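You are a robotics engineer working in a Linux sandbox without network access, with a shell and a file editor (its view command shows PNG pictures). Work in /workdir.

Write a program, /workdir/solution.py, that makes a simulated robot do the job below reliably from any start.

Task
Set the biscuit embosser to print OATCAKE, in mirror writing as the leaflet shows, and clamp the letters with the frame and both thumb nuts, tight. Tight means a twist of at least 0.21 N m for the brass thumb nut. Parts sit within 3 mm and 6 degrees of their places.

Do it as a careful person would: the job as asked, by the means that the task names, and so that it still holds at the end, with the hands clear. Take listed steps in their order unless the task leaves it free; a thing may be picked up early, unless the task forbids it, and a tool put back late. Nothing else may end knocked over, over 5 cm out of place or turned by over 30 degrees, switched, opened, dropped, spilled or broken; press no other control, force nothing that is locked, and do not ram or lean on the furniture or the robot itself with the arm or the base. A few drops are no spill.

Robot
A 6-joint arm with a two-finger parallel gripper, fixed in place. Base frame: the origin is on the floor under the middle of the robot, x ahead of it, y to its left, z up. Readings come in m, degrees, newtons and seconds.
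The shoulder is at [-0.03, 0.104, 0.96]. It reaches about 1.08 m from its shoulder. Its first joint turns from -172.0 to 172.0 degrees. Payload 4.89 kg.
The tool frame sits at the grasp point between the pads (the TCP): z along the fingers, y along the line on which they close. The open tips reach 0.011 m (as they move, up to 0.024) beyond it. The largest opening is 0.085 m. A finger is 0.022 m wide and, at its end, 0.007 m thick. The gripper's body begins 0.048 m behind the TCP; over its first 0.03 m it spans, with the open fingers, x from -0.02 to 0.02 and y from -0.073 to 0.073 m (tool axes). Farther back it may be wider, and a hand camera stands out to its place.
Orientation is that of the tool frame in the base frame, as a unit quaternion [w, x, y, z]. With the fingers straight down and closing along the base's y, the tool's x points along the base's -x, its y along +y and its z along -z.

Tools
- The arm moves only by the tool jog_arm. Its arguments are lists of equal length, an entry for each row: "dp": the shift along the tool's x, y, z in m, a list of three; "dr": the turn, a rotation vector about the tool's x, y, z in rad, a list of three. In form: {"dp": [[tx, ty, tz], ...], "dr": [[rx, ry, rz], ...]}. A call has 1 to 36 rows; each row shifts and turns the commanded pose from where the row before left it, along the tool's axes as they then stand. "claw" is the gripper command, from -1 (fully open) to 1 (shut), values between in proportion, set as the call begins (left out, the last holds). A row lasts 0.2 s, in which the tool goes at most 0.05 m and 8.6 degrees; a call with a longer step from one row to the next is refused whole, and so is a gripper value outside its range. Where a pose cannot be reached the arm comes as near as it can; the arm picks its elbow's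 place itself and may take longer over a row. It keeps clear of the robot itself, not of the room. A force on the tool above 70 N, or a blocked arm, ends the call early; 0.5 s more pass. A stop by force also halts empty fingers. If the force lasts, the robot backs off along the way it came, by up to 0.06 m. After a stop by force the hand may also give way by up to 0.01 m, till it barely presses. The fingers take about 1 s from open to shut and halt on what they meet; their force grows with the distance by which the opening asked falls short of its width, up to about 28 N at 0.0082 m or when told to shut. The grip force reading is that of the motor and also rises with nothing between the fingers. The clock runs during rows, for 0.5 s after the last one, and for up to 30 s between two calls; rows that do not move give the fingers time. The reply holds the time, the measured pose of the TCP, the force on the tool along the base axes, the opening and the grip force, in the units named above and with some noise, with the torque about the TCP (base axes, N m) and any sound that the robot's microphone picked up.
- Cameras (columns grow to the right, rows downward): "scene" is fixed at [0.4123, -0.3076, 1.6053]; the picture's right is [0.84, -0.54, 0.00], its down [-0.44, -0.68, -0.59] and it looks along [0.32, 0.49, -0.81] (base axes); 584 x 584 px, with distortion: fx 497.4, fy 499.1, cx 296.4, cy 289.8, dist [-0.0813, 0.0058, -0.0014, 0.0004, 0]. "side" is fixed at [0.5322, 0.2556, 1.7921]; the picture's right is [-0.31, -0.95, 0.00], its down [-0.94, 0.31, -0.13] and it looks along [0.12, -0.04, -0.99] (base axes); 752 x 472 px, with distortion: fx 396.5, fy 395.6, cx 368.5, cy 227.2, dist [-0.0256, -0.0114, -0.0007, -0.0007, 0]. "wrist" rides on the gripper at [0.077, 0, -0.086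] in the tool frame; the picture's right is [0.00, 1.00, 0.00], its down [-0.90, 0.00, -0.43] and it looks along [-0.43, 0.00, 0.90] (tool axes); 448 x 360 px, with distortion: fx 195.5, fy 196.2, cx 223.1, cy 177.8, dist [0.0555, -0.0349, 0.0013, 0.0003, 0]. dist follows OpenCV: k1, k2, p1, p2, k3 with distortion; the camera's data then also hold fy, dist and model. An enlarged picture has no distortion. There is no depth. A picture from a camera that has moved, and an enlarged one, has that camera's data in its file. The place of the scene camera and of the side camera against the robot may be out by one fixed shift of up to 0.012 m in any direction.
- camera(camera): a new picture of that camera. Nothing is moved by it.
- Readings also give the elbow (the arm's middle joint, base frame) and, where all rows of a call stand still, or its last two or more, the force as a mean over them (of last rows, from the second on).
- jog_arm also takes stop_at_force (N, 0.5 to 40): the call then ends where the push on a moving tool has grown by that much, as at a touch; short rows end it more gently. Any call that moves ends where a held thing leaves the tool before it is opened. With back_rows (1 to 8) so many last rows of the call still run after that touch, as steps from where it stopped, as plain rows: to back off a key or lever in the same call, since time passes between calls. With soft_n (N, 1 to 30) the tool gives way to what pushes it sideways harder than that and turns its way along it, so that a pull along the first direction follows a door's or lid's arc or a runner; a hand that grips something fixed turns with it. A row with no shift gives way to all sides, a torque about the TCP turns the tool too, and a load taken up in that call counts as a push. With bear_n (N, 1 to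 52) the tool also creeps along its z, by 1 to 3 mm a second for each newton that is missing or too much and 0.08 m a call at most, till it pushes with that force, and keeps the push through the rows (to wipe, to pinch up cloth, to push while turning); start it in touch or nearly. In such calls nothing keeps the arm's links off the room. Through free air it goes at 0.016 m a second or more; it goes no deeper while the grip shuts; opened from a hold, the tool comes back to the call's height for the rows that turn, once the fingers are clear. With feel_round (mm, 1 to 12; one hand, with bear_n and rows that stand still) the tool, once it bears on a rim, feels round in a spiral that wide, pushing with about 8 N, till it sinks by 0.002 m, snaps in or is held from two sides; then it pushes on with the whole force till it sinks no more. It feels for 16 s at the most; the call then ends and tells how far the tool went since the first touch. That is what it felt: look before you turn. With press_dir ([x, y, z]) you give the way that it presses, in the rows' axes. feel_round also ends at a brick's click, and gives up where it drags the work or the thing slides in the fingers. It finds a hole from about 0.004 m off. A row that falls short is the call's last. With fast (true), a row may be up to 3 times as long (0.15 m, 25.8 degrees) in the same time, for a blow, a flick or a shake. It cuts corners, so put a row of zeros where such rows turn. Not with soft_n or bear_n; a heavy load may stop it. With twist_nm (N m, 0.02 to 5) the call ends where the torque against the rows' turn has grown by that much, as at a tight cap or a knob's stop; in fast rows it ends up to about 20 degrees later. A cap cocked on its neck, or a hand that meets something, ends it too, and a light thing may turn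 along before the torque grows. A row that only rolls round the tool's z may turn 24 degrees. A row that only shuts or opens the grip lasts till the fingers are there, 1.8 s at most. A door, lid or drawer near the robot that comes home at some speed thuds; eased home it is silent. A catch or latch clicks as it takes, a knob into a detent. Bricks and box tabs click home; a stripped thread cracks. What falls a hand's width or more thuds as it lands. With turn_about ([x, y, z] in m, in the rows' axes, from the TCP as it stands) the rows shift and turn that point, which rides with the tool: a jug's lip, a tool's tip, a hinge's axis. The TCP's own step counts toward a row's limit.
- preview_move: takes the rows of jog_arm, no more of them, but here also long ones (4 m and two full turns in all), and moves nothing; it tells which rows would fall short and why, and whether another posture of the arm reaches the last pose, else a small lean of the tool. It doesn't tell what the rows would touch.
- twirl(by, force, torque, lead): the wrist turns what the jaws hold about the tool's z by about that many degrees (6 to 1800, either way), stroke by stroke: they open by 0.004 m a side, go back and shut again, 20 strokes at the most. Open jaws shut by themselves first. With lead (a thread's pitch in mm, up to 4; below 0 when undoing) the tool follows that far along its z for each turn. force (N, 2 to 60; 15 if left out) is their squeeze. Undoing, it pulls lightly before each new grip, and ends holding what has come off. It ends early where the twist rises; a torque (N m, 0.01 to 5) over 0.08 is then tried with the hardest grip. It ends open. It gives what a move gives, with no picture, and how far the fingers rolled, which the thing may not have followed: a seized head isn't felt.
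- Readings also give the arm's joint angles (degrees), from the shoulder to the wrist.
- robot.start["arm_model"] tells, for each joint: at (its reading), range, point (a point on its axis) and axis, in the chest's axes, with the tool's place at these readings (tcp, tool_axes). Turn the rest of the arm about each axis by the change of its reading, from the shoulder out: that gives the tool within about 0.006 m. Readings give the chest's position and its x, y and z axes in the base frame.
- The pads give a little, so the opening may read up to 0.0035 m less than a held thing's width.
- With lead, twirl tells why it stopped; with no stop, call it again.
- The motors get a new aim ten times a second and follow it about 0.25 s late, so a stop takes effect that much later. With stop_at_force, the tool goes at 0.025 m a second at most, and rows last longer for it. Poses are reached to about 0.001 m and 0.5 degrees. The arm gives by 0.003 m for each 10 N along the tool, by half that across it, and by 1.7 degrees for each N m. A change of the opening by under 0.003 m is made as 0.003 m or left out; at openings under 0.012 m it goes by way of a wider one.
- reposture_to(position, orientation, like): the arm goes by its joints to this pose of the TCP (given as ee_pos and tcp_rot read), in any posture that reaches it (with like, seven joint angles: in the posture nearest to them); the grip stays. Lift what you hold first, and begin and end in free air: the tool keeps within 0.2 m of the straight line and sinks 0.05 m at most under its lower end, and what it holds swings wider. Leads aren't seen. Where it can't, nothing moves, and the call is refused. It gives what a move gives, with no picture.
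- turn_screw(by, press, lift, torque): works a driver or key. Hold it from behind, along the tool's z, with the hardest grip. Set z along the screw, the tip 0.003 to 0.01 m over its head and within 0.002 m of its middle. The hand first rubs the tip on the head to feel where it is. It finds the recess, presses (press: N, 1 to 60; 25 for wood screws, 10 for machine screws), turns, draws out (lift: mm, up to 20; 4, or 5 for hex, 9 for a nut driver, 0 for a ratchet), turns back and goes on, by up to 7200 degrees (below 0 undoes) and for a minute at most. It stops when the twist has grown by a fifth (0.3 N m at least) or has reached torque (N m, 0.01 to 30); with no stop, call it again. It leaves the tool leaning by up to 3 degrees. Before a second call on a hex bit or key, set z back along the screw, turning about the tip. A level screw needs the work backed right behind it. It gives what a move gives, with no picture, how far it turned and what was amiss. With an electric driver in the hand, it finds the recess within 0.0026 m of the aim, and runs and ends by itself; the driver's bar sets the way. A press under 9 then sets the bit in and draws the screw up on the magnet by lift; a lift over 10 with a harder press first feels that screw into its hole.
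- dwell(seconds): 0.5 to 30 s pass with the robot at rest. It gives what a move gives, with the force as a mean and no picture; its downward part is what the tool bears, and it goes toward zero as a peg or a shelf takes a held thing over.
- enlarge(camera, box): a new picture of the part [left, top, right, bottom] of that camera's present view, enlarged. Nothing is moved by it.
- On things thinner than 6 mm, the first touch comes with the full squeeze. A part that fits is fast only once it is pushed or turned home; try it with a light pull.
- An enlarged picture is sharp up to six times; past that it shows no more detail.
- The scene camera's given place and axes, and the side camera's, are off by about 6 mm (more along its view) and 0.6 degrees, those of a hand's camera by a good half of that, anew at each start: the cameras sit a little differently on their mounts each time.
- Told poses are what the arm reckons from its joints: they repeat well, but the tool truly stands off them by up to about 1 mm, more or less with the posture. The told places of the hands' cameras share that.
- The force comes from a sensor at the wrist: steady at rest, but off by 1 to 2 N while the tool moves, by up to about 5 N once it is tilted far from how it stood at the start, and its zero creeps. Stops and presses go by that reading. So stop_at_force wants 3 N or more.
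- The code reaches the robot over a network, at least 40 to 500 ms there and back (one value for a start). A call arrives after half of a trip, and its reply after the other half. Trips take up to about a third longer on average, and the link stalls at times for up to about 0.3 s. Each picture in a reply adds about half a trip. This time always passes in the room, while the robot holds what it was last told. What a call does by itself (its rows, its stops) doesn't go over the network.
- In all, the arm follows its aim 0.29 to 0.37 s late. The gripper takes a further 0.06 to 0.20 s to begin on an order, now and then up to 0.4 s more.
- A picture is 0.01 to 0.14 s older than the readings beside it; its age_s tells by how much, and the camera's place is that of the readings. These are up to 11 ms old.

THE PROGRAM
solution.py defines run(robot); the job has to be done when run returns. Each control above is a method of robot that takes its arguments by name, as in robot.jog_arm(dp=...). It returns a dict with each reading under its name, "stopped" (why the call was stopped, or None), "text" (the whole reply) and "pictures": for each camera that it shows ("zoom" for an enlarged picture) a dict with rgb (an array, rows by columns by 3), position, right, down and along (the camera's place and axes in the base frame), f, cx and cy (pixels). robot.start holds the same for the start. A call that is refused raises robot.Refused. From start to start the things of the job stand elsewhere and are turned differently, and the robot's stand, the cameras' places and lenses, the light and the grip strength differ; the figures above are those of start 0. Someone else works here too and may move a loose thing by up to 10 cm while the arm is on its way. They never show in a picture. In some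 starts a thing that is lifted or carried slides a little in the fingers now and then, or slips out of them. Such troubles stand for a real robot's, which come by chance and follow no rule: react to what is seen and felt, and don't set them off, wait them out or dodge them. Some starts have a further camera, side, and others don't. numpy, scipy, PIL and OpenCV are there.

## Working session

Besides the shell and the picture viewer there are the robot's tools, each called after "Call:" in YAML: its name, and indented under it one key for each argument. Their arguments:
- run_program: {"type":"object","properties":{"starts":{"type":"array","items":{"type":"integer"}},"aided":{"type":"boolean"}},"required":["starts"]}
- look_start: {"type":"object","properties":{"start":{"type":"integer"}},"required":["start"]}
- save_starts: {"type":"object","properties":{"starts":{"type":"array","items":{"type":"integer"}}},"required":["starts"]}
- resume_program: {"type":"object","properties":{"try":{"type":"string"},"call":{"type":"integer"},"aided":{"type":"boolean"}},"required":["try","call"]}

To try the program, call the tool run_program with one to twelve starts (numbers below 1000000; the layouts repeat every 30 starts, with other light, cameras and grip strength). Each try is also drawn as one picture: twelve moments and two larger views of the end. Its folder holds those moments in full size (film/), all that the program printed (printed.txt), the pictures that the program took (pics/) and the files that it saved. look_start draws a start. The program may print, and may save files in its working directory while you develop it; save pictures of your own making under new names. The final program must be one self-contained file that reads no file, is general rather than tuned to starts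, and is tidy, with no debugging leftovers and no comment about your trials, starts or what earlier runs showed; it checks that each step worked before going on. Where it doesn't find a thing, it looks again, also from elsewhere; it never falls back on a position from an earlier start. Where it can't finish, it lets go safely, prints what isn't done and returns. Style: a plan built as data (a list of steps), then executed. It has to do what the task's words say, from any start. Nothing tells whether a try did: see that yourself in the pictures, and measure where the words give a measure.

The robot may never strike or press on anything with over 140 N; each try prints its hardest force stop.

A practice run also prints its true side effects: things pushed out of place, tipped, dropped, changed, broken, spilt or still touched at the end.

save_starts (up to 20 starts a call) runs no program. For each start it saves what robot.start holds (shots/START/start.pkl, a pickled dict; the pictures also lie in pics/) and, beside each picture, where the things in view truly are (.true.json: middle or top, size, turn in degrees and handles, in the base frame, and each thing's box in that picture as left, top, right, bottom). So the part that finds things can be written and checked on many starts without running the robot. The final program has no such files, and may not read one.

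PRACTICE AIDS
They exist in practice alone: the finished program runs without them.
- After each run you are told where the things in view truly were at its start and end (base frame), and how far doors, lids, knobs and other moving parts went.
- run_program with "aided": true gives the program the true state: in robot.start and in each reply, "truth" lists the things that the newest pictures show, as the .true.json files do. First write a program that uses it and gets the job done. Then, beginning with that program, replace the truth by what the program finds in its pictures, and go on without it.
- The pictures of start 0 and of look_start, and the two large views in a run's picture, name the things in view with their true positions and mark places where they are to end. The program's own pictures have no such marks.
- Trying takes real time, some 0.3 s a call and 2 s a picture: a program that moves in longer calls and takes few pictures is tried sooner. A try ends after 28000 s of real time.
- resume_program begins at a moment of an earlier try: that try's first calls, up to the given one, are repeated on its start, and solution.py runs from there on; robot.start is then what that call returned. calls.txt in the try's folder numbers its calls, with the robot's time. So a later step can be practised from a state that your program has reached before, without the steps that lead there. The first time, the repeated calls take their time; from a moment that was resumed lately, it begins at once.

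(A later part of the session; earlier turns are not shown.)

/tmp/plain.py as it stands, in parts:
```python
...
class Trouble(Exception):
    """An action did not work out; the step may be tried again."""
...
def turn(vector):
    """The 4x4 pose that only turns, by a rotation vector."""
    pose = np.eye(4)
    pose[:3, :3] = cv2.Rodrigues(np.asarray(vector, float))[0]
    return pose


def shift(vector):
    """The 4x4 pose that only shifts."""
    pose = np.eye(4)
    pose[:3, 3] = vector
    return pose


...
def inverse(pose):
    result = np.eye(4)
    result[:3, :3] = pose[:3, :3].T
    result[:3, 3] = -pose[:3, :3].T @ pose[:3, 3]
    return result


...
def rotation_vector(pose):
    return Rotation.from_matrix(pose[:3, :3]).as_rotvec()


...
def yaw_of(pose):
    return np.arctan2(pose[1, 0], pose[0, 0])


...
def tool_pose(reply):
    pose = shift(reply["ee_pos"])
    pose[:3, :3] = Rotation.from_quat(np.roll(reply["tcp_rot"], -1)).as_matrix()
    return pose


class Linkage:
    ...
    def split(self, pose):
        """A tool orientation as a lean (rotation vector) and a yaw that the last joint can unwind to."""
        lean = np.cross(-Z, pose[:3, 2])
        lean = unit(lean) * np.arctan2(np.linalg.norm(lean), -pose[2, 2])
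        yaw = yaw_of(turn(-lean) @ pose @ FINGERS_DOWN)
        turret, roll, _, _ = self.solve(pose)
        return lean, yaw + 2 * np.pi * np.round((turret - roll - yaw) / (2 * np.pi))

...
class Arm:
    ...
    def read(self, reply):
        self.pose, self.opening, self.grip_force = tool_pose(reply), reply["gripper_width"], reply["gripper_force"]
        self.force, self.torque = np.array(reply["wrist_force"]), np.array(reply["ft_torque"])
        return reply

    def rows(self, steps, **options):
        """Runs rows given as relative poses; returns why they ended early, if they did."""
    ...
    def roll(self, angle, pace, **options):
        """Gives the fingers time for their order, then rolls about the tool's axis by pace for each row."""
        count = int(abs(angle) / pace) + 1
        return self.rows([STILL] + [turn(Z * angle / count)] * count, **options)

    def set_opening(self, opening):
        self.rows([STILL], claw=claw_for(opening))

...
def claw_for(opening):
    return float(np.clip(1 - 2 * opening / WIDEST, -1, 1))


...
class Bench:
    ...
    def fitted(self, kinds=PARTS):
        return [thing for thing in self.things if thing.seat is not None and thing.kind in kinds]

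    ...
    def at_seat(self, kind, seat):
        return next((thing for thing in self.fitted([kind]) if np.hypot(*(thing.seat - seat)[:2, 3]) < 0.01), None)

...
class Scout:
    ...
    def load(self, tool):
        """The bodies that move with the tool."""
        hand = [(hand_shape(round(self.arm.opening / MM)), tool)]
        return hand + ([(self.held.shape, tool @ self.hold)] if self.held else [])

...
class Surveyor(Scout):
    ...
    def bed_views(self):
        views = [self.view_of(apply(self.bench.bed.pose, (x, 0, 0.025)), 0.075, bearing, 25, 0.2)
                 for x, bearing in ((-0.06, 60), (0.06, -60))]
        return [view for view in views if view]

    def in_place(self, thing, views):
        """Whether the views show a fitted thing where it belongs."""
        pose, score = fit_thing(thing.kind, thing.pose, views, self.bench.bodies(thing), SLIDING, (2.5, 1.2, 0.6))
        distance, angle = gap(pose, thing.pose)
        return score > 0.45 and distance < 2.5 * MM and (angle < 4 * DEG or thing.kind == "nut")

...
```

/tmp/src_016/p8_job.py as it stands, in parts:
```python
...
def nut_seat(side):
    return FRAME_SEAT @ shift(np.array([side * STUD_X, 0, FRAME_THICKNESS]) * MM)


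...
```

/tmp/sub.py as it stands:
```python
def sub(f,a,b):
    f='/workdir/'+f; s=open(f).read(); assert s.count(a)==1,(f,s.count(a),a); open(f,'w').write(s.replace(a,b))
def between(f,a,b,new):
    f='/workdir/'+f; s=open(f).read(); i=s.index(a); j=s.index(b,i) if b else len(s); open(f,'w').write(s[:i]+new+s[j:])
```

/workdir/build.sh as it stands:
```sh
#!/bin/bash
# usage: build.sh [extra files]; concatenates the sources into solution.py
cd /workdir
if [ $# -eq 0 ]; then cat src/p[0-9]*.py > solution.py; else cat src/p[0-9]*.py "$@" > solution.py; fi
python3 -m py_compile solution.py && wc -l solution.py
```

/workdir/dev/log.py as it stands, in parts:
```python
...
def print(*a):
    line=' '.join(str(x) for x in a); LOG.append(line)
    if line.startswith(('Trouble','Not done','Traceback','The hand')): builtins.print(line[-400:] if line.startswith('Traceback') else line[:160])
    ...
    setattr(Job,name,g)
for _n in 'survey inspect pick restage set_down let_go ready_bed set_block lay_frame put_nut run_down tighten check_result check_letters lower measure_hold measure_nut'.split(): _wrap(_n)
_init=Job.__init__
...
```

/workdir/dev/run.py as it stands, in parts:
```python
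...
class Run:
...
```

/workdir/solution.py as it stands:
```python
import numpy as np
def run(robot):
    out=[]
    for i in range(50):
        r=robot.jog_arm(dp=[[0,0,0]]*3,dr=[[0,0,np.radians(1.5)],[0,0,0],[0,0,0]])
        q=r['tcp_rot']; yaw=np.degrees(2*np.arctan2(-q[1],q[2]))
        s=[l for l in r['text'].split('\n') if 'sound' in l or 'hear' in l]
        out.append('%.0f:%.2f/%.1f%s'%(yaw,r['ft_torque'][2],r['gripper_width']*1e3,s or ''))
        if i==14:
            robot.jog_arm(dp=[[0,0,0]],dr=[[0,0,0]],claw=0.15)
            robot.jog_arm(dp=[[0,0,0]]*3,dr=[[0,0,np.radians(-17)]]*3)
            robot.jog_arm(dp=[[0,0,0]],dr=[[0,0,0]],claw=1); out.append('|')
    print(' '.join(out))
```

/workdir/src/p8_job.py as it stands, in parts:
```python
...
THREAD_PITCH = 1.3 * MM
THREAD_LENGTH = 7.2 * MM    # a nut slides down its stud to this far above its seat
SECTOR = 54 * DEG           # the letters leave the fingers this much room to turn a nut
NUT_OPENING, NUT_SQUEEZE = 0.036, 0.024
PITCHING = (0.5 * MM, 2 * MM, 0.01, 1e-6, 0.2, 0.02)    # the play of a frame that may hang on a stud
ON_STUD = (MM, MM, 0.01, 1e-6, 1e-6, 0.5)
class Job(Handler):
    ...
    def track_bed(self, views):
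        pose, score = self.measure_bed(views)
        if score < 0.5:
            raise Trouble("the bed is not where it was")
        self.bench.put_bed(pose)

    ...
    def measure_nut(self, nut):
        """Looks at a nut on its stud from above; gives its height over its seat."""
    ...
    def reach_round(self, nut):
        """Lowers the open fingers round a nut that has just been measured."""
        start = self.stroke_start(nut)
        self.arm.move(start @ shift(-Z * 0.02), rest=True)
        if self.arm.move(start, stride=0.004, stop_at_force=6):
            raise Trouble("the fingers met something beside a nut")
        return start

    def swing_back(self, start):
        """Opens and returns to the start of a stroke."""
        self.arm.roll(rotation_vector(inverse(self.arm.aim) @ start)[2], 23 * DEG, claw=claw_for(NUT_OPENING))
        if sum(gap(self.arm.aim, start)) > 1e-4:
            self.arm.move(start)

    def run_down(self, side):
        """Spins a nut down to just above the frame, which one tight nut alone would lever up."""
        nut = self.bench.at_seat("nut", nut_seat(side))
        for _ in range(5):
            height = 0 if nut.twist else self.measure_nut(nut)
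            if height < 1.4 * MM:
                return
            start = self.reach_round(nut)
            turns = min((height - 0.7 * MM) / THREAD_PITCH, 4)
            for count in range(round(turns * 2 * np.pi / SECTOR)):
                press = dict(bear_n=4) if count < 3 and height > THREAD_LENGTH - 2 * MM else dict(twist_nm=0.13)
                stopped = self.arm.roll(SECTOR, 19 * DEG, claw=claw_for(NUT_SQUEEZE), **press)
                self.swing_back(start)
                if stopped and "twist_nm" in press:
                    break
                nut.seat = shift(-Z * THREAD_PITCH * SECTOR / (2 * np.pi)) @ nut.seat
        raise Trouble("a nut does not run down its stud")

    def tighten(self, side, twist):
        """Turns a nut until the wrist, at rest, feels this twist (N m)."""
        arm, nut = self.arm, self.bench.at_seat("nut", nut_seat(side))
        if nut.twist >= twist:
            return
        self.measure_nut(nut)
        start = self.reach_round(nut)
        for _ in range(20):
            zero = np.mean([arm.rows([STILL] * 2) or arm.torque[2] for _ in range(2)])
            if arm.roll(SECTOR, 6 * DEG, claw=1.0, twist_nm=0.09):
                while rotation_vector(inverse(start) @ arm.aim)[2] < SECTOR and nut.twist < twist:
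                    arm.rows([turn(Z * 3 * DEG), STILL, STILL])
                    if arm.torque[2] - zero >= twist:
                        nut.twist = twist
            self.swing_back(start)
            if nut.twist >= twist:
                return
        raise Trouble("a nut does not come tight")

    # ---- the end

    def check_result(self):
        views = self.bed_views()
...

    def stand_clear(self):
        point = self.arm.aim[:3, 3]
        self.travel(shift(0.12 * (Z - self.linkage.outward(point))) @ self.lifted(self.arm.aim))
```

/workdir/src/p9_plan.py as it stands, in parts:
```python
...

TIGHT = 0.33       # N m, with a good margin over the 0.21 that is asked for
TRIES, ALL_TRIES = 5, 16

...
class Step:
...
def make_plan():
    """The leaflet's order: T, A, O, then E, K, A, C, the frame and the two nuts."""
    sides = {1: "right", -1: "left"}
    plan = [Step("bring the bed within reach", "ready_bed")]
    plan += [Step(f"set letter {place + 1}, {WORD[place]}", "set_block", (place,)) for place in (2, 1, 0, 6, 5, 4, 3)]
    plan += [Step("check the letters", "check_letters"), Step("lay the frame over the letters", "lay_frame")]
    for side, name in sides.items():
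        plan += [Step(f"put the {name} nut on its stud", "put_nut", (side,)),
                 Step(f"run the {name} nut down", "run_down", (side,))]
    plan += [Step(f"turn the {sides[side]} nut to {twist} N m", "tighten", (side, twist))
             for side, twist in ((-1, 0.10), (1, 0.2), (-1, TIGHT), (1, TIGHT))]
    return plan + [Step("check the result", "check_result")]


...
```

```bash
cd /workdir; grep -n "lowered\|hold change\|height\|Trouble" runs/018_start*/log.txt | cut -c6-170 | sed 's/log.txt://' | head -220
```

```text
018_start10/37:#71 t143 v28   hold change [ 0.32 -0.2   0.02 -0.02 -0.01  0.12] total [-0.16 -0.2   0.6  -0.02 -0.01  0.12] v 27 [0.89]
018_start10/42:#80 t156 v30   lowered False [-0.16  0.34 -6.82  0.26  0.07  0.03]
018_start10/43:#83 t160 v31   hold change [ 0.04  0.02 -0.01 -0.01 -0.03  0.04] total [-0.12 -0.18  0.6  -0.03 -0.04  0.16] v 30 [0.89]
018_start10/49:#93 t175 v33   lowered True [-0.8  -0.07  0.08 -0.05 -0.12  0.45]
018_start10/55:#106 t198 v37   hold change [ 0.52  0.07  0.04 -0.   -0.02 -0.07] total [ 0.71  0.07  0.82 -0.   -0.02 -0.07] v 36 [0.78, 0.81, 0.12, 0.24, 0.
018_start10/58:#114 t210 v39   lowered True [-0.16  0.04  0.16  0.   -0.18 -0.2 ]
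018_start10/64:#127 t228 v43   hold change [-0.43  0.19  0.03  0.01 -0.02 -0.  ] total [-0.61  0.19 -0.18  0.01 -0.02 -0.  ] v 42 [0.77, 0.79, 0.74, 0.43, 0.
018_start10/67:#135 t240 v45   lowered True [-0.61 -0.12 -0.23  0.09 -0.06 -0.1 ]
018_start10/73:#148 t263 v49   hold change [ 0.4  -0.08 -0.01 -0.03 -0.02 -0.01] total [ 0.54 -0.08  0.77 -0.03 -0.02 -0.01] v 48 [0.68, 0.7, 0.7, 0.47, 0.16
018_start10/77:#156 t275 v51   lowered True [-0.04 -0.09 -0.29 -0.05 -0.1   0.07]
018_start10/89:#183 t325 v57   hold change [-0.95 -0.07  1.3   0.    0.3  -0.12] total [-0.59 -0.07  0.68  0.    0.3  -0.12] v 56 [0.55, 0.69, 0.18, 0.21, 0.
018_start10/94:#192 t338 v59   lowered False [ 0.52 -0.03 -8.4   0.08  0.22 -0.21]
018_start10/95:#195 t341 v60   hold change [ 0.1   0.02 -0.05  0.01 -0.05 -0.04] total [-0.49 -0.05  0.64  0.01  0.25 -0.16] v 59 [0.7, 0.75, 0.12, 0.17, 0.1
018_start10/101:#205 t359 v62   lowered True [ 1.99 -0.68 -1.76 -0.66  1.22 -0.11]
018_start10/107:#218 t379 v66   hold change [-0.03 -0.06  0.05 -0.03  0.    0.06] total [ 0.42 -0.06  0.43 -0.03  0.    0.06] v 65 [0.75, 0.72, 0.28, 0.26, 0
018_start10/111:#226 t392 v68   lowered True [ 0.09 -0.   -0.15  0.27 -0.24 -0.19]
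018_start10/117:#239 t412 v72   hold change [ 0.26 -0.12 -0.01 -0.02 -0.03  0.  ] total [ 0.5  -0.12  0.17 -0.02 -0.03  0.  ] v 71 [0.62, 0.64, 0.64, 0.26, 0
018_start10/121:#247 t424 v74   lowered True [ 0.55 -0.05  0.01 -0.06 -0.11  0.11]
018_start10/136:#268 t458 v84   hold change [ 0.24  0.01 -0.14 -0.   -0.08  0.04] total [ 0.76  0.01  0.09 -0.   -0.08  0.04] v 81 [0.81]
018_start10/140:#277 t472 v87   lowered True [-0.34  0.31 -1.16  0.16  0.08 -0.06]
018_start10/145:#291 t493 v92   hold change [-0.09 -0.07  1.2   0.   -0.02 -0.  ] total [ 0.18 -0.14  1.75  0.   -0.02 -0.  ] v 91 [0.79, 0.93, 0.23]
018_start10/150:#299 t504 v94   lowered True [-0.08  0.4  -1.2   0.32 -0.18 -0.26]
018_start10/157:#304 t510 v96   height 8.48
018_start10/166:#366 t634 v98   height 3.81
018_start10/172:#403 t704 v100   height 1.17
018_start10/182:#426 t749 v104   hold change [ 0.48 -0.21  0.05 -0.   -0.01  0.  ] total [ 0.37 -0.18 -0.3  -0.   -0.01  0.  ] v 103 [0.8]
018_start10/188:#435 t760 v106   lowered False [  0.38   0.1  -12.55  -0.08  -0.26   0.04]
018_start10/189:#438 t763 v107   hold change [-0.13  0.18  0.69 -0.01 -0.03  0.  ] total [ 0.25  0.    0.39 -0.01 -0.05  0.  ] v 106 [0.77, 0.92, 0.26]
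018_start10/196:#448 t780 v109   lowered True [-1.99  0.86 -0.54  0.24 -0.13 -0.11]
018_start10/203:#453 t785 v111   height 8.41
018_start10/212:#515 t905 v113   height 3.97
018_start10/218:#554 t979 v115   height 0.98
018_start10/225:#557 t982 v117   height 0.92
018_start10/235:#583 t1023 v119   height 1.31
018_start10/246:#633 t1098 v121   height 0.60
018_start10/255:#644 t1113 v123   height 0.92
018_start14/44:#101 t197 v41   hold change [-0.19  0.45  0.03  0.01 -0.01  0.01] total [-0.7   0.45 -0.03  0.01 -0.01  0.01] v 40 [0.9]
018_start14/47:#109 t209 v43   lowered True [-0.63  0.2  -0.03 -0.11  0.22 -0.32]
018_start14/53:#122 t230 v47   hold change [-0.16 -0.54  0.02 -0.01  0.03  0.  ] total [-0.   -0.54  0.46 -0.01  0.03  0.  ] v 46 [0.83]
018_start14/57:#130 t242 v49   lowered True [-0.11 -0.09 -0.02 -0.08 -0.12  0.29]
018_start14/69:#157 t285 v55   hold change [ 0.13  0.71 -0.   -0.01  0.    0.13] total [ 0.54  0.71  0.04 -0.01  0.    0.13] v 54 [0.76, 0.74, 0.74, 0.78, 0.
018_start14/74:#166 t297 v57   lowered False [ 0.01  0.13 -6.7   0.33  0.03  0.08]
018_start14/75:#169 t301 v58   hold change [-0.05 -0.02 -0.   -0.   -0.01  0.06] total [ 0.5   0.69  0.04 -0.01 -0.    0.18] v 57 [0.75, 0.74, 0.74, 0.76, 0.
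018_start14/78:#177 t312 v60   lowered True [-0.12 -0.02  0.3  -0.15 -0.02 -0.16]
018_start14/84:#190 t334 v64   hold change [-0.74 -0.63 -0.    0.    0.01  0.08] total [-0.15 -0.63  0.04  0.    0.01  0.08] v 63 [0.82]
018_start14/89:#199 t347 v66   lowered True [-0.35  0.01  0.1  -0.01  0.16 -0.04]
018_start14/95:#212 t368 v70   hold change [ 0.06  0.53  0.   -0.   -0.02  0.04] total [ 0.25  0.53 -0.06 -0.   -0.02  0.04] v 69 [0.82]
018_start14/99:#220 t380 v72   lowered True [ 0.12  0.01 -0.7   0.03 -0.34 -0.26]
018_start14/105:#233 t399 v76   hold change [ 0.54  0.61  0.03 -0.02 -0.01 -0.13] total [ 0.08  0.61  0.67 -0.02 -0.01 -0.13] v 75 [0.76, 0.81, 0.21, 0.23, 0
018_start14/110:#242 t412 v78   lowered True [-0.55  0.31 -0.13  0.09  0.07 -0.27]
018_start14/116:#255 t429 v82   hold change [ 0.34  0.55  0.01 -0.02 -0.03  0.06] total [ 0.81  0.55  0.14 -0.02 -0.03  0.06] v 81 [0.75, 0.78, 0.21, 0.24, 0
018_start14/120:#263 t441 v84   lowered True [-0.65  0.5  -0.11  0.11 -0.11 -0.32]
018_start14/135:#284 t473 v94   hold change [ 0.32 -0.4  -0.11  0.   -0.02  0.08] total [ 0.16 -0.4  -0.09  0.   -0.02  0.08] v 91 [0.89]
018_start14/138:#293 t486 v97   lowered True [-0.56 -0.12 -1.03 -0.45 -0.35  0.11]
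018_start14/146:Trouble at 'put the right nut on its stud': the arm was stopped on its way (stopped in row 10: the held thing left the tool; the commanded po
018_start14/178:#344 t578 v117   hold change [ 0.26  0.5   0.04 -0.01 -0.01  0.  ] total [ 0.32  0.46  0.24 -0.01 -0.01  0.  ] v 116 [0.93]
018_start14/183:#352 t588 v119   lowered True [-0.95  0.28 -0.34 -0.07 -0.11  0.22]
018_start14/190:#357 t593 v121   height 8.24
018_start14/199:#419 t713 v123   height 3.07
018_start14/205:#448 t769 v125   height 0.94
018_start14/215:#471 t812 v129   hold change [-0.14  0.5   0.04 -0.   -0.01  0.  ] total [-0.82  0.32 -0.16 -0.   -0.01  0.  ] v 128 [0.95]
018_start14/220:#479 t823 v131   lowered True [-0.61 -0.17 -0.24 -0.3  -0.2  -0.13]
018_start14/227:#484 t828 v133   height 8.10
018_start14/236:#546 t945 v135   height 2.79
018_start14/242:#573 t995 v137   height 1.07
018_start14/249:#576 t997 v139   height 0.95
018_start14/259:#605 t1047 v141   height 0.99
018_start14/270:#658 t1121 v143   height 0.55
018_start14/279:#677 t1147 v145   height 0.77
018_start29/38:#71 t149 v28   hold change [-0.   -0.23  0.03 -0.04  0.02 -0.27] total [ 0.05 -0.23 -0.11 -0.04  0.02 -0.27] v 27 [0.82]
018_start29/42:#79 t162 v30   lowered True [-0.64 -0.05  0.07 -0.28 -0.1   0.  ]
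018_start29/48:#92 t186 v34   hold change [-0.3  -0.19  0.02 -0.02  0.02 -0.05] total [-0.57 -0.19 -0.03 -0.02  0.02 -0.05] v 33 [0.64, 0.64, 0.21, 0.41, 0.6
018_start29/53:#101 t201 v36   lowered True [-0.1   0.13 -0.02 -0.1  -0.1  -0.08]
018_start29/59:#114 t222 v40   hold change [ 0.29  0.32 -0.01  0.01  0.    0.02] total [ 0.07  0.32 -0.56  0.01  0.    0.02] v 39 [0.67, 0.64, 0.63, 0.2, 0.1
018_start29/63:#122 t235 v42   lowered True [-0.01  0.63 -0.09 -0.09 -0.24  0.33]
018_start29/69:#135 t257 v46   hold change [-0.63 -0.24  0.03 -0.03 -0.01 -0.17] total [-0.13 -0.24 -0.52 -0.03 -0.01 -0.17] v 45 [0.77, 0.75, 0.47, 0.64, 0.
018_start29/74:#144 t272 v48   lowered True [-0.36  0.47 -0.03  0.05  0.1   0.08]
018_start29/80:#157 t294 v52   hold change [ 0.22 -0.01  0.04 -0.03  0.02  0.11] total [ 0.62 -0.01 -0.51 -0.03  0.02  0.11] v 51 [0.63, 0.66, 0.1, 0.25, 0.1
018_start29/84:#165 t308 v54   lowered True [-0.26 -0.14 -0.04  0.19  0.18  0.13]
018_start29/90:#178 t330 v58   hold change [-0.07 -0.18  0.04 -0.02 -0.01 -0.08] total [ 0.16 -0.18  0.1  -0.02 -0.01 -0.08] v 57 [0.67, 0.71, 0.2, 0.27, 0.7
018_start29/93:#186 t343 v60   lowered True [0.13 0.09 0.06 0.22 0.09 0.07]
018_start29/99:#199 t368 v64   hold change [-0.49 -0.29  0.    0.   -0.01  0.07] total [ 0.14 -0.29  0.35  0.   -0.01  0.07] v 63 [0.74, 0.72, 0.33, 0.43, 0.
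018_start29/104:#208 t383 v66   lowered True [-0.43  0.39 -1.3  -0.08 -0.23  0.02]
018_start29/119:#229 t414 v76   hold change [ 0.43 -0.24 -0.15 -0.    0.06  0.1 ] total [-0.04 -0.24 -0.15 -0.    0.06  0.1 ] v 73 [0.8, 0.8, 0.8, 0.78, 0.75
018_start29/123:#238 t430 v79   lowered True [ 0.13 -0.07 -0.66  0.08 -0.31 -0.03]
018_start29/128:#252 t453 v84   hold change [ 0.26 -0.07  0.04 -0.01 -0.01  0.  ] total [ 0.68 -0.32  0.26 -0.01 -0.01  0.  ] v 83 [0.94]
018_start29/133:#258 t462 v86   lowered True [ 0.03 -0.11 -0.14  0.08 -0.1   0.1 ]
018_start29/140:#263 t468 v88   height 7.80
018_start29/149:#325 t594 v90   height 2.86
018_start29/155:#352 t646 v92   height 0.81
018_start29/165:#375 t693 v96   hold change [-0.07  0.1   0.05  0.01 -0.02 -0.  ] total [-0.63 -0.05 -0.63  0.01 -0.02 -0.  ] v 95 [0.98]
018_start29/170:#383 t706 v98   lowered True [-0.96  0.14 -0.15  0.16 -0.02  0.01]
018_start29/177:#388 t711 v100   height 7.93
018_start29/186:#450 t836 v102   height 2.80
018_start29/192:#477 t889 v104   height 1.08
018_start29/199:#480 t892 v106   height 1.04
018_start29/209:#510 t947 v108   height 1.27
018_start29/221:#580 t1056 v110   height 0.53
018_start29/230:#598 t1084 v112   height 0.63
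018_start35/27:#41 t86 v18   hold change [ 0.24 -0.21  0.03  0.01 -0.01  0.16] total [ 0.16 -0.21  0.33  0.01 -0.01  0.16] v 17 [0.88]
018_start35/31:#49 t100 v20   lowered True [-0.42  0.2  -0.03 -0.01 -0.01  0.01]
018_start35/37:#62 t122 v24   hold change [ 0.54  0.02  0.05 -0.01 -0.02 -0.03] total [ 0.06  0.02 -0.15 -0.01 -0.02 -0.03] v 23 [0.91]
018_start35/42:#71 t137 v26   lowered True [-0.68  0.07  0.05  0.01 -0.18 -0.12]
018_start35/48:#84 t162 v30   hold change [ 0.3   0.02  0.02  0.03  0.01 -0.06] total [ 0.42  0.02 -0.98  0.03  0.01 -0.06] v 29 [0.7, 0.68, 0.7, 0.33, 0.16,
018_start35/52:#92 t176 v32   lowered True [-0.4  -0.32  0.08 -0.03 -0.16 -0.13]
018_start35/58:#105 t202 v36   hold change [-0.18  0.   -0.01 -0.02  0.01 -0.07] total [ 0.05  0.    0.4  -0.02  0.01 -0.07] v 35 [0.88]
018_start35/63:#114 t217 v38   lowered False [-0.53 -0.09 -6.89  0.06  0.24 -0.06]
018_start35/64:#117 t221 v39   hold change [ 0.01 -0.04 -0.01 -0.02  0.02 -0.03] total [ 0.07 -0.04  0.39 -0.04  0.02 -0.1 ] v 38 [0.87]
018_start35/68:#125 t235 v41   lowered True [-0.53  0.1   0.12  0.12  0.3   0.03]
018_start35/74:#138 t259 v45   hold change [ 1.    0.04  0.02 -0.01 -0.01  0.06] total [ 0.85  0.04  0.23 -0.01 -0.01  0.06] v 44 [0.75, 0.78, 0.11, 0.24, 0.
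018_start35/78:#146 t273 v47   lowered True [-0.05 -0.04  0.08 -0.08 -0.09 -0.27]
018_start35/84:#159 t298 v51   hold change [-0.7  -0.04  0.04 -0.02 -0.01  0.06] total [-0.65 -0.04  0.25 -0.02 -0.01  0.06] v 50 [0.84]
018_start35/87:#167 t312 v53   lowered True [-0.17  0.16 -0.14 -0.1  -0.07  0.01]
018_start35/93:#180 t334 v57   hold change [-0.35  0.03  0.05 -0.03 -0.03 -0.08] total [-0.25  0.03 -0.15 -0.03 -0.03 -0.08] v 56 [0.83]
018_start35/97:#188 t348 v59   lowered True [-0.28 -0.19  0.05 -0.11 -0.37  0.1 ]
018_start35/112:#209 t382 v69   hold change [ 0.19 -0.05 -0.14 -0.04  0.01  0.19] total [ 0.29 -0.05 -0.52 -0.04  0.01  0.19] v 66 [0.89]
018_start35/116:#218 t399 v72   lowered True [ 0.06  0.01 -0.94  0.13 -0.01 -0.1 ]
018_start35/121:#232 t424 v77   hold change [-0.03 -0.06  0.06 -0.01 -0.01  0.  ] total [ 0.32 -0.27  0.13 -0.01 -0.01  0.  ] v 76 [0.98]
018_start35/126:#240 t437 v79   lowered True [-0.94 -0.33 -0.06  0.01 -0.18  0.08]
018_start35/133:#245 t443 v81   height 8.18
018_start35/142:#307 t587 v83   height 3.61
018_start35/148:#342 t671 v85   height 1.42
018_start35/154:#355 t698 v87   height 0.81
018_start35/158:#364 t717 v89   hold change [ 0.52  0.27  0.07  0.01 -0.02 -0.  ] total [ 0.45  0.23  0.04  0.01 -0.02 -0.  ] v 88 [0.96]
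018_start35/163:#370 t727 v91   lowered True [-0.82 -0.03  0.13  0.    0.15  0.13]
018_start35/170:#375 t733 v93   height 8.64
018_start35/179:#437 t875 v95   height 3.20
018_start35/186:#457 t918 v97   height 2.24
018_start35/193:#467 t936 v99   height 2.05
018_start35/200:#475 t950 v101   height 1.84
018_start35/202:Trouble at 'run the left nut down': a nut does not run down its stud
018_start35/234:#504 t1007 v113   height 0.65
018_start35/242:#507 t1012 v115   height 1.96
018_start35/249:#515 t1025 v117   height 2.18
018_start35/256:#523 t1038 v119   height 2.14
018_start35/263:#531 t1052 v121   height 2.03
018_start35/270:#539 t1065 v123   height 1.84
018_start35/272:Trouble at 'run the left nut down': a nut does not run down its stud
018_start35/304:#568 t1123 v135   height 0.88
018_start35/312:#571 t1128 v137   height 1.99
018_start35/319:#579 t1141 v139   height 1.90
018_start35/326:#587 t1154 v141   height 1.75
018_start35/333:#595 t1167 v143   height 1.83
018_start35/340:#603 t1180 v145   height 1.95
018_start35/342:Trouble at 'run the left nut down': a nut does not run down its stud
018_start35/374:#632 t1237 v157   height 0.66
018_start35/382:#635 t1242 v159   height 1.58
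018_start35/389:#643 t1255 v161   height 2.00
018_start35/396:#651 t1267 v163   height 1.89
018_start35/403:#659 t1280 v165   height 1.91
018_start35/410:#667 t1293 v167   height 1.88
018_start35/412:Trouble at 'run the left nut down': a nut does not run down its stud
018_start35/444:#696 t1351 v179   height 0.77
018_start35/452:#699 t1356 v181   height 1.78
018_start35/459:#707 t1368 v183   height 1.53
018_start35/466:#715 t1381 v185   height 1.53
018_start35/473:#723 t1394 v187   height 1.55
018_start35/480:#731 t1407 v189   height 1.56
018_start35/482:Trouble at 'run the left nut down': a nut does not run down its stud
018_start37/29:#49 t109 v22   hold change [ 0.25 -0.01  0.01  0.01 -0.01  0.01] total [ 0.38 -0.01 -0.21  0.01 -0.01  0.01] v 21 [0.9]
018_start37/33:#57 t123 v24   lowered True [ 0.08 -0.02 -0.01  0.12 -0.19  0.36]
018_start37/39:#70 t150 v28   hold change [ 0.45  0.23 -0.01  0.01 -0.04 -0.13] total [ 0.39  0.23 -0.84  0.01 -0.04 -0.13] v 27 [0.94]
018_start37/43:#77 t162 v30   lowered True [-0.34  0.42  0.31 -0.01 -0.04 -0.1 ]
018_start37/55:#104 t213 v36   hold change [ 0.03 -0.17  0.   -0.02  0.01 -0.16] total [ 0.11 -0.17  0.18 -0.02  0.01 -0.16] v 35 [0.81]
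018_start37/59:#111 t226 v38   lowered True [-0.36 -0.03 -0.   -0.18  0.02  0.06]
018_start37/65:#124 t249 v42   hold change [-0.28 -0.22  0.   -0.    0.   -0.03] total [-0.36 -0.22 -0.12 -0.    0.   -0.03] v 41 [0.9]
018_start37/68:#132 t263 v44   lowered True [-0.48 -0.09 -0.    0.29 -0.21  0.32]
018_start37/80:#159 t321 v50   hold change [ 0.23 -0.24  0.   -0.    0.   -0.01] total [-0.15 -0.24  0.18 -0.    0.   -0.01] v 49 [0.88]
018_start37/85:#168 t336 v52   lowered False [ 0.43 -0.33 -7.8   0.3   0.36 -0.05]
018_start37/86:#171 t340 v53   hold change [ 0.    0.    0.01 -0.01  0.01 -0.04] total [-0.15 -0.24  0.19 -0.01  0.02 -0.05] v 52 [0.86]
018_start37/90:#179 t353 v55   lowered True [-0.58 -0.28 -0.21 -0.08  0.08 -0.02]
018_start37/102:#206 t405 v61   hold change [ 0.05 -0.17  0.01 -0.03  0.02 -0.04] total [-1.06 -0.17 -0.52 -0.03  0.02 -0.04] v 60 [0.81]
018_start37/106:#214 t419 v63   lowered True [-0.41 -0.21 -0.2  -0.11  0.49 -0.09]
018_start37/112:#227 t445 v67   hold change [-0.13 -0.17  0.02 -0.03 -0.02 -0.05] total [-0.05 -0.17 -0.01 -0.03 -0.02 -0.05] v 66 [0.83]
018_start37/115:#235 t458 v69   lowered True [-0.32 -0.41  0.18  0.04 -0.08  0.15]
018_start37/130:#256 t492 v79   hold change [ 0.33 -0.12  0.04 -0.02  0.04 -0.06] total [-0.49 -0.12  0.06 -0.02  0.04 -0.06] v 76 [0.93]
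018_start37/133:#265 t508 v82   lowered True [-0.37 -0.15 -0.25  0.    0.12  0.  ]
018_start37/138:#279 t531 v87   hold change [-0.03  0.17  0.05 -0.01 -0.01  0.  ] total [ 0.27  0.09  0.08 -0.01 -0.01  0.  ] v 86 [0.96]
018_start37/144:#288 t545 v89   lowered False [  0.26  -0.17 -12.85  -0.27   0.35  -0.  ]
018_start37/145:#291 t548 v90   hold change [-0.01  0.03  0.04 -0.01 -0.01  0.  ] total [ 0.26  0.12  0.13 -0.02 -0.03  0.  ] v 89 [0.96]
018_start37/150:#299 t561 v92   lowered True [-0.8  -0.08 -0.19 -0.19  0.25  0.41]
018_start37/157:#304 t567 v94   height 7.90
018_start37/166:#366 t710 v96   height 3.65
018_start37/172:#401 t784 v98   height 1.27
018_start37/176:#410 t803 v100   hold change [ 0.24  0.25  0.05  0.01 -0.01 -0.  ] total [ 0.13  0.18 -0.31  0.01 -0.01 -0.  ] v 99 [0.98]
018_start37/181:#418 t816 v102   lowered True [-1.16  0.43 -0.05  0.18  0.12  0.19]
018_start37/188:#423 t822 v104   height 7.85
018_start37/197:#485 t963 v106   height 3.55
018_start37/203:#520 t1043 v108   height 1.15
018_start37/210:#523 t1046 v110   height 1.19
018_start37/220:#572 t1143 v112   height 1.47
018_start37/231:#640 t1263 v114   height 0.05
018_start37/240:#651 t1281 v116   height 0.70
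018_start6/35:#63 t117 v24   hold change [-0.27 -0.11 -0.   -0.    0.03 -0.21] total [-1.16 -0.11  1.25 -0.    0.03 -0.21] v 23 [0.81]
018_start6/40:#72 t128 v26   lowered False [-0.3   0.35 -7.   -0.17 -0.03  0.02]
018_start6/41:#75 t131 v27   hold change [-0.07 -0.01 -0.    0.    0.02 -0.07] total [-1.23 -0.11  1.25 -0.    0.04 -0.28] v 26 [0.75, 0.75, 0.23, 0.41, 0.82
018_start6/47:#85 t148 v29   lowered True [-0.56  1.1  -0.49  0.65 -0.04  0.13]
018_start6/53:#98 t168 v33   hold change [ 0.18  0.02  0.04 -0.   -0.02 -0.09] total [-0.02  0.02  0.19 -0.   -0.02 -0.09] v 32 [0.78, 0.79, 0.27, 0.28, 0.09
018_start6/57:#106 t179 v35   lowered True [-0.25 -0.21 -0.04  0.24  0.06 -0.06]
018_start6/63:#119 t195 v39   hold change [-0.48  0.08  0.02  0.02 -0.01 -0.03] total [-1.07  0.08 -1.12  0.02 -0.01 -0.03] v 38 [0.71, 0.74, 0.73, 0.45, 0.6
018_start6/68:#128 t207 v41   lowered False [-0.69 -0.38 -2.92  0.26  0.26  0.28]
018_start6/69:#131 t210 v42   hold change [ 0.09 -0.02  0.01  0.02 -0.   -0.02] total [-0.99  0.06 -1.11  0.04 -0.01 -0.05] v 41 [0.68, 0.68, 0.66, 0.42, 0.6
018_start6/74:#140 t222 v44   lowered True [-0.33 -0.28  0.07 -0.04 -0.23 -0.2 ]
018_start6/80:#153 t239 v48   hold change [ 0.05 -0.07 -0.04 -0.   -0.03 -0.15] total [-0.1  -0.07 -0.39 -0.   -0.03 -0.15] v 47 [0.72, 0.71, 0.7, 0.42, 0.3,
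018_start6/84:#161 t250 v50   lowered True [-0.44 -0.54 -0.36  0.   -0.03 -0.27]
018_start6/90:#174 t271 v54   hold change [ 0.03 -0.05  0.02  0.03  0.01  0.23] total [-0.49 -0.05  0.37  0.03  0.01  0.23] v 53 [0.64, 0.63, 0.24, 0.39, 0.6
018_start6/94:#182 t282 v56   lowered True [-0.47  0.52 -0.32  0.11 -0.09 -0.09]
018_start6/100:#195 t305 v60   hold change [-0.11  0.08  0.05 -0.   -0.02  0.14] total [-0.46  0.08  0.11 -0.   -0.02  0.14] v 59 [0.6, 0.65, 0.19, 0.44, 0.6
018_start6/104:#203 t315 v62   lowered True [-0.24  0.47  0.05  0.16  0.34  0.34]
018_start6/111:Trouble at 'set letter 4, C': the arm was stopped on its way (stopped in row 5: the held thing left the tool; the commanded pose is now the me
018_start6/147:#253 t402 v81   hold change [ 0.02 -0.04  0.28  0.02 -0.02 -0.16] total [-0.27 -0.04 -0.27  0.02 -0.02 -0.16] v 80 [0.65, 0.72, 0.7, 0.27, 0.1
018_start6/151:#261 t413 v83   lowered True [ 0.21 -0.25 -0.28 -0.02 -0.18 -0.17]
018_start6/166:#282 t444 v93   hold change [ 0.44 -0.04 -0.23 -0.    0.12  0.15] total [-0.22 -0.04 -0.76 -0.    0.12  0.15] v 90 [0.84]
018_start6/170:#291 t456 v96   lowered True [ 0.    0.32 -0.75  0.32  0.04  0.14]
018_start6/175:#305 t473 v101   hold change [ 0.34  0.05  0.05  0.   -0.01 -0.  ] total [ 0.04 -0.03 -0.13  0.   -0.01 -0.  ] v 100 [0.85]
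018_start6/180:#313 t483 v103   lowered True [-0.45  0.31  0.15  0.32 -0.01 -0.15]
018_start6/187:#318 t489 v105   height 8.19
018_start6/196:#380 t604 v107   height 3.27
018_start6/202:#411 t660 v109   height 1.09
018_start6/219:#454 t750 v118   hold change [-0.07  0.11  0.04 -0.01 -0.01  0.  ] total [-0.13  0.23 -0.14 -0.01 -0.01  0.  ] v 117 [0.96]
```

```bash
cd /workdir; cat > /tmp/e.py <<'EOF'
import sys; sys.path.insert(0,'/tmp')
from sub import *
between('src/p8_job.py','    def run_down(self, side):','    def stand_clear(self):','''    def run_down(self, side):
        """Spins a nut down to a little above the frame, which one tight nut alone would lever up."""
        nut, stopped = self.bench.at_seat("nut", nut_seat(side)), None
        for _ in range(5):
            height = 0 if nut.twist else self.measure_nut(nut)
            if height < NEARLY_DOWN + (1.5 if stopped else 0.5) * MM:
                return
            start = self.reach_round(nut)
            turns = min((height - NEARLY_DOWN) / THREAD_PITCH, 4)
            for count in range(round(turns * 2 * np.pi / SECTOR)):
                press = dict(bear_n=4) if count < 3 and height > THREAD_LENGTH - 2 * MM else dict(twist_nm=0.13)
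                stopped = self.arm.roll(SECTOR, 19 * DEG, claw=claw_for(NUT_SQUEEZE), **press)
                self.swing_back(start)
                if stopped and "twist_nm" in press:
                    break
                nut.seat = shift(-Z * THREAD_PITCH * SECTOR / (2 * np.pi)) @ nut.seat
        raise Trouble("a nut does not run down its stud")

    def turn_until(self, nut, twist):
        """Turns a nut until the wrist, at rest, feels this twist (N m) twice running, or long feels no more."""
        arm, felt = self.arm, [0.0]

        def enough():
            return min(felt[-2:]) >= twist or sum(value > HARD_TO_TURN for value in felt) > 12

        self.measure_nut(nut)
        start = self.reach_round(nut)
        for _ in range(30):
            zero = np.mean([arm.rows([STILL] * 2) or arm.torque[2] for _ in range(2)])
            arm.set_opening(0)
            if nut.twist or felt[-1] > SNUG or arm.roll(SECTOR, 6 * DEG, twist_nm=0.11):
                while rotation_vector(inverse(start) @ arm.aim)[2] < SECTOR and not enough():
                    arm.rows([turn(Z * (2 if max(nut.twist, felt[-1]) >= SNUG else 5) * DEG), STILL, STILL])
                    felt.append(arm.torque[2] - zero)
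            self.swing_back(start)
            if enough():
                return start
        raise Trouble("a nut does not come tight")

    def touch_down(self, side):
        """Turns the first nut onto the frame and a little back, so that the frame can be drawn down flat."""
        if any(nut.twist for nut in self.bench.fitted(["nut"])):
            return
        start = self.turn_until(self.bench.at_seat("nut", nut_seat(side)), SNUG)
        for _ in range(2):
            self.swing_back(start @ turn(Z * SECTOR))
            self.arm.roll(-SECTOR, 10 * DEG, claw=1.0)
        self.swing_back(start)

    def tighten(self, side, twist):
        nut = self.bench.at_seat("nut", nut_seat(side))
        if nut.twist < twist:
            self.turn_until(nut, twist)
            nut.twist = twist

    # ---- the end

    def check_result(self):
        for nut in self.bench.fitted(["nut"]):
            if self.measure_nut(nut) > NEARLY_DOWN + 0.5 * MM:
                nut.twist = 0
                raise Trouble("a nut is not down on the frame")
        views = self.bed_views()
        self.track_bed(views)
        for thing in self.bench.fitted([*WORD, "frame"]):
            if not self.in_place(thing, views):
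                raise Trouble(f"the {thing.kind} is not seen in its place")

''')
sub('src/p8_job.py','''SECTOR = 54''','''NEARLY_DOWN = 2.0 * MM
SECTOR = 54''')
sub('src/p8_job.py','''PITCHING =''','''SNUG, HARD_TO_TURN, TIGHT = 0.15, 0.28, 0.36    # N m; the task asks for 0.21
PITCHING =''')
sub('src/p9_plan.py','''TIGHT = 0.33       # N m, with a good margin over the 0.21 that is asked for
''','')
between('src/p9_plan.py','    plan += [Step(f"turn the','    return plan +','''    plan += [Step("bring the left nut onto the frame", "touch_down", (-1,))]
    plan += [Step(f"turn the {sides[side]} nut to {twist} N m", "tighten", (side, twist))
             for side, twist in ((1, SNUG), (-1, SNUG), (1, TIGHT), (-1, TIGHT))]
''')
sub('dev/log.py',"run_down tighten check_result","run_down touch_down tighten check_result")
EOF
python3 /tmp/e.py; ./build.sh dev/log.py; grep -n "run_down\|tighten\|put_nut" runs/018_start35/log.txt | head; grep -n "run_down\|tighten\|put_nut" runs/018_start10/log.txt | head -20
cat > dev/tq.py <<'EOF'
from run import *
import re
R=Run(sys.argv[1]); L=open(R.dir+'/log.txt').read().split('\n')
marks=[(int(l.split()[0][1:]),l) for l in L if ' tighten ' in l or 'check_result' in l or 'touch_down' in l]
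for (a,l),(b,_) in zip(marks,marks[1:]):
    out=[]
    for n in range(a,b):
        c=R.D['calls'][n]
        if c['name']!='jog_arm': continue
        kw=c['kw']; roll=sum(r[2] for r in kw['dr'])/DEG; yaw=yaw_of(tool_pose(c)@FINGERS_DOWN)/DEG
        if 'twist_nm' in kw: out.append('G%s%.0f'%('!' if c['stopped'] else '',100*c['ft_torque'][2]))
        elif len(kw['dr'])==3 and 'claw' not in kw and min(abs(roll-2),abs(roll-5))<0.01: out.append('%.0f'%(100*c['ft_torque'][2]))
        elif kw.get('claw')==1: out.append('|' if abs(roll)<1 else 'back%.0f'%(100*c['ft_torque'][2]))
    print(l,' '.join(out))
EOF
cd dev; python3 - <<'EOF'
from run import *
import glob
for d in sorted(glob.glob('../runs/01[468]_*')):
    try:
        R=Run(d.split('/')[-1]); print(d, max(c['gripper_force'] or 0 for c in R.D['calls']))
    except Exception as e: print(d,'-')
EOF
```

```text
1902 solution.py
118:#223 t402 v75 put_nut 1
127:#242 t441 v79 run_down 1
155:#355 t698 v87 put_nut -1
164:#372 t731 v91 run_down -1
227:#501 t1004 v111 put_nut 1
228:#501 t1004 v111 run_down 1
235:#504 t1007 v113 put_nut -1
236:#504 t1007 v113 run_down -1
297:#565 t1119 v133 put_nut 1
298:#565 t1119 v133 run_down 1
142:#282 t475 v90 put_nut 1
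151:#301 t508 v94 run_down 1
173:#403 t704 v100 put_nut -1
197:#450 t783 v109 run_down -1
219:#554 t979 v115 tighten -1 0.1
229:#580 t1020 v117 tighten 1 0.2
240:#630 t1095 v119 tighten -1 0.33
249:#641 t1110 v121 tighten 1 0.33
../runs/014_start31 -
../runs/014_start32 -
../runs/014_start33 -
../runs/014_start34 -
../runs/014_start35 -
../runs/014_start37 -
../runs/014_start38 -
../runs/014_start39 -
../runs/014_start41 -
../runs/014_start42 -
../runs/014_start43 -
../runs/014_start45 -
../runs/016_start14 -
../runs/016_start35 -
../runs/016_start37 -
../runs/016_start6 -
../runs/018_start10 35.8
../runs/018_start14 33.5
../runs/018_start29 40.7
../runs/018_start35 21.7
../runs/018_start37 36.6
../runs/018_start6 45.7
```

Call:
resume_program:
  try: "018_start35"
  call: 242

```text
start 35: the program crashed; ended at 441 s after 0 calls; force stops 0; side effects: none; picture: runs/020_start35/film.png
truly, at the start (base frame, m): embosser bed middle [0.865, 0.15, 0.774], turned -90.0 degrees; letter o block middle [0.925, 0.268, 0.766], turned 3.0 degrees; letter a block middle [0.848, -0.176, 0.766], turned -59.0 degrees; letter t block middle [0.807, 0.319, 0.765], turned -58.0 degrees; letter c block middle [0.95, 0.063, 0.766], turned -147.0 degrees; letter a block middle [0.784, -0.165, 0.766], turned -122.0 degrees; letter k block middle [0.64, 0.259, 0.755], turned 1.0 degrees; letter e block middle [0.911, -0.209, 0.766], turned 131.0 degrees; clamp frame middle [0.725, 0.15, 0.767], turned -90.0 degrees; brass thumb nut middle [0.722, 0.501, 0.758], turned -61.0 degrees; brass thumb nut middle [0.696, -0.093, 0.758], turned -114.0 degrees; letter l block middle [0.815, -0.05, 0.766], turned -81.0 degrees
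truly, at the end (base frame, m): embosser bed middle [0.865, 0.15, 0.774], turned -90.0 degrees; letter o block middle [0.865, 0.072, 0.778], turned 90.0 degrees; letter a block middle [0.866, 0.098, 0.777], turned -90.0 degrees; letter t block middle [0.866, 0.124, 0.777], turned -90.0 degrees; letter c block middle [0.866, 0.15, 0.778], turned -90.0 degrees; letter a block middle [0.865, 0.176, 0.777], turned -90.0 degrees; letter k block middle [0.866, 0.202, 0.777], turned -90.0 degrees; letter e block middle [0.866, 0.228, 0.778], turned -90.0 degrees; clamp frame middle [0.866, 0.15, 0.775], turned -90.0 degrees; brass thumb nut middle [0.722, 0.501, 0.758], turned -61.0 degrees; brass thumb nut middle [0.865, 0.038, 0.793], turned -179.0 degrees; letter l block middle [0.815, -0.05, 0.766], turned -81.0 degrees; blue prep board middle [0.835, 0.15, 0.752], turned -90.0 degrees; embosser leaflet middle [1.108, 0.15, 0.873], turned -90.0 degrees; letter r block middle [0.905, 0.42, 0.766], turned -94.0 degrees
truly, parts that move: ticket lever turns from 0 (shut) to 55 (open) degrees: -0 at the start, -0 to -0 on the way, -0 at the end; counter bell button slides from 0 (shut) to 4 (open) mm: -0 at the start, -0 to -0 on the way, -0 at the end; next customer button slides from 0 (shut) to 4 (open) mm: -0 at the start, -0 to -0 on the way, -0 at the end
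t)
                          ~~~~~^^^^^^^^^^^^
  File "solution.py", line 1303, in __init__
    super().__init__(robot)
    ~~~~~~~~~~~~~~~~^^^^^^^
  File "solution.py", line 994, in __init__
    self.arm = Arm(robot)
               ~~~^^^^^^^
  File "solution.py", line 605, in __init__
    picture = robot.start["pictures"]["wrist"]
              ~~~~~~~~~~~~~~~~~~~~~~~^^^^^^^^^
KeyError: 'wrist'

Traceback (most recent call last):
  File "solution.py", line 1902, in run
    pickle.dump(dict(calls=CALLS,views=VIEWS,fits=FITS,mount=JOB.arm.lens.mount,gains=JOB.arm.lens.gains,things=[(t.kind,t.pose,t.seat) for t in JOB.bench.things] if JOB.bench else None,board=JOB.bench and JOB.bench.board.pose),open('dev.pkl','wb'))
                                                             ^^^^^^^
AttributeError: 'Job' object has no attribute 'arm'
```

```bash
cd /workdir; ls shots | head -50 | tr '\n' ' '; python3 - <<'EOF'
import pickle
s=pickle.load(open('/workdir/shots/5/start.pkl','rb')); print(s.keys()); print(s['arm_model'])
EOF
cat > dev/resume.py <<'EOF'


# ======== RESUME TAIL
_run2=run
def run(robot):
    if 'wrist' not in robot.start.get('pictures',{}):
        robot.start['pictures']=robot.camera(camera='wrist')['pictures']
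    if 'arm_model' not in robot.start:
        builtins.print('no arm model'); robot.start['arm_model']=pickle.load(open('/workdir/shots/5/start.pkl','rb'))['arm_model']
    _run2(robot)
EOF
./build.sh dev/log.py dev/resume.py
```

```text
0 1 10 11 12 13 14 15 16 17 18 19 2 20 21 22 23 24 25 26 27 28 29 3 4 5 6 7 8 9 dict_keys(['stopped', 'text', 't', 'ee_pos', 'tcp_rot', 'wrist_force', 'ft_torque', 'gripper_width', 'gripper_force', 'joint angles', 'elbow', 'chest position', 'chest axes', 'pictures', 'arm_model'])
{'at': [-22.82, 1.42, 0.0, 97.89, 99.38, 90.0, -22.79], 'range': [[-170.0, 170.0], [-95.0, 112.0], [0.0, 0.0], [2.0, 164.0], [-66.0, 273.0], [-170.0, 170.0], [-175.0, 175.0]], 'point': [[0.06, 0.0, 0.0], [0.1135, 0.1272, 0.0], [0.1135, 0.1272, 0.0], [0.0724, 0.0024, 0.4249], [0.429, -0.1477, 0.3615], [0.4783, -0.0306, 0.3615], [0.5705, -0.0694, 0.2616]], 'axis': [[0.0, 0.0, 1.0], [0.3878, 0.9217, 0.0], [0.0, 0.0, 0.0], [0.3878, 0.9217, 0.0], [-0.3878, -0.9217, 0.0], [-0.9217, 0.3878, -0.0012], [0.0011, -0.0005, -1.0]], 'slides': [False, False, False, False, False, False, False], 'tcp': [0.5707, -0.0695, 0.1195], 'tool_axes': [[-1.0, 0.0005, -0.0011], [0.0005, 1.0, -0.0005], [0.0011, -0.0005, -1.0]]}
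1912 solution.py
```

Call:
resume_program:
  try: "018_start35"
  call: 242

```text
start 35: the program ran to its end; ended at 936 s after 217 calls; force stops 0; side effects: none; picture: runs/021_start35/film.png
truly, at the start (base frame, m): embosser bed middle [0.865, 0.15, 0.774], turned -90.0 degrees; letter o block middle [0.925, 0.268, 0.766], turned 3.0 degrees; letter a block middle [0.848, -0.176, 0.766], turned -59.0 degrees; letter t block middle [0.807, 0.319, 0.765], turned -58.0 degrees; letter c block middle [0.95, 0.063, 0.766], turned -147.0 degrees; letter a block middle [0.784, -0.165, 0.766], turned -122.0 degrees; letter k block middle [0.64, 0.259, 0.755], turned 1.0 degrees; letter e block middle [0.911, -0.209, 0.766], turned 131.0 degrees; clamp frame middle [0.725, 0.15, 0.767], turned -90.0 degrees; brass thumb nut middle [0.722, 0.501, 0.758], turned -61.0 degrees; brass thumb nut middle [0.696, -0.093, 0.758], turned -114.0 degrees; letter l block middle [0.815, -0.05, 0.766], turned -81.0 degrees
truly, at the end (base frame, m): embosser bed middle [0.865, 0.15, 0.774], turned -90.0 degrees; letter o block middle [0.865, 0.072, 0.778], turned 90.0 degrees; letter a block middle [0.866, 0.098, 0.777], turned -90.0 degrees; letter t block middle [0.866, 0.124, 0.777], turned -90.0 degrees; letter c block middle [0.866, 0.15, 0.778], turned -90.0 degrees; letter a block middle [0.865, 0.176, 0.777], turned -90.0 degrees; letter k block middle [0.866, 0.202, 0.777], turned -90.0 degrees; letter e block middle [0.866, 0.228, 0.778], turned -90.0 degrees; clamp frame middle [0.866, 0.15, 0.775], turned -90.0 degrees; brass thumb nut middle [0.722, 0.501, 0.758], turned -61.0 degrees; brass thumb nut middle [0.865, 0.038, 0.793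], turned -179.0 degrees; letter l block middle [0.815, -0.05, 0.766], turned -81.0 degrees; blue prep board middle [0.835, 0.15, 0.752], turned -90.0 degrees; embosser leaflet middle [1.108, 0.15, 0.873], turned -90.0 degrees
Trouble at 'bring the bed within reach': not found: the board with the frame on it
Trouble at 'bring the bed within reach': not found: the board with the frame on it
Trouble at 'bring the bed within reach': not found: the board with the frame on it
Trouble at 'bring the bed within reach': not found: the board with the frame on it
Trouble at 'bring the bed within reach': not found: the board with the frame on it
Not done: bring the bed within reach
Not done: set letter 3, T
Not done: set letter 2, A
Not done: set letter 1, O
Not done: set letter 7, E
Not done: set letter 6, K
Not done: set letter 5, A
Not done: set letter 4, C
Not done: check the letters
Not done: lay the frame over the letters
Not done: put the right nut on its stud
Not done: run the right nut down
Not done: put the left nut on its stud
Not done: run the left nut down
Not done: bring the left nut onto the frame
Not done: turn the right nut to 0.15 N m
Not done: turn the left nut to 0.15 N m
Not done: turn the right nut to 0.36 N m
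Not done: turn the left nut to 0.36 N m
Not done: check the result
```

```bash
cd /workdir; ./build.sh dev/log.py; nproc
```

```text
1902 solution.py
2
```

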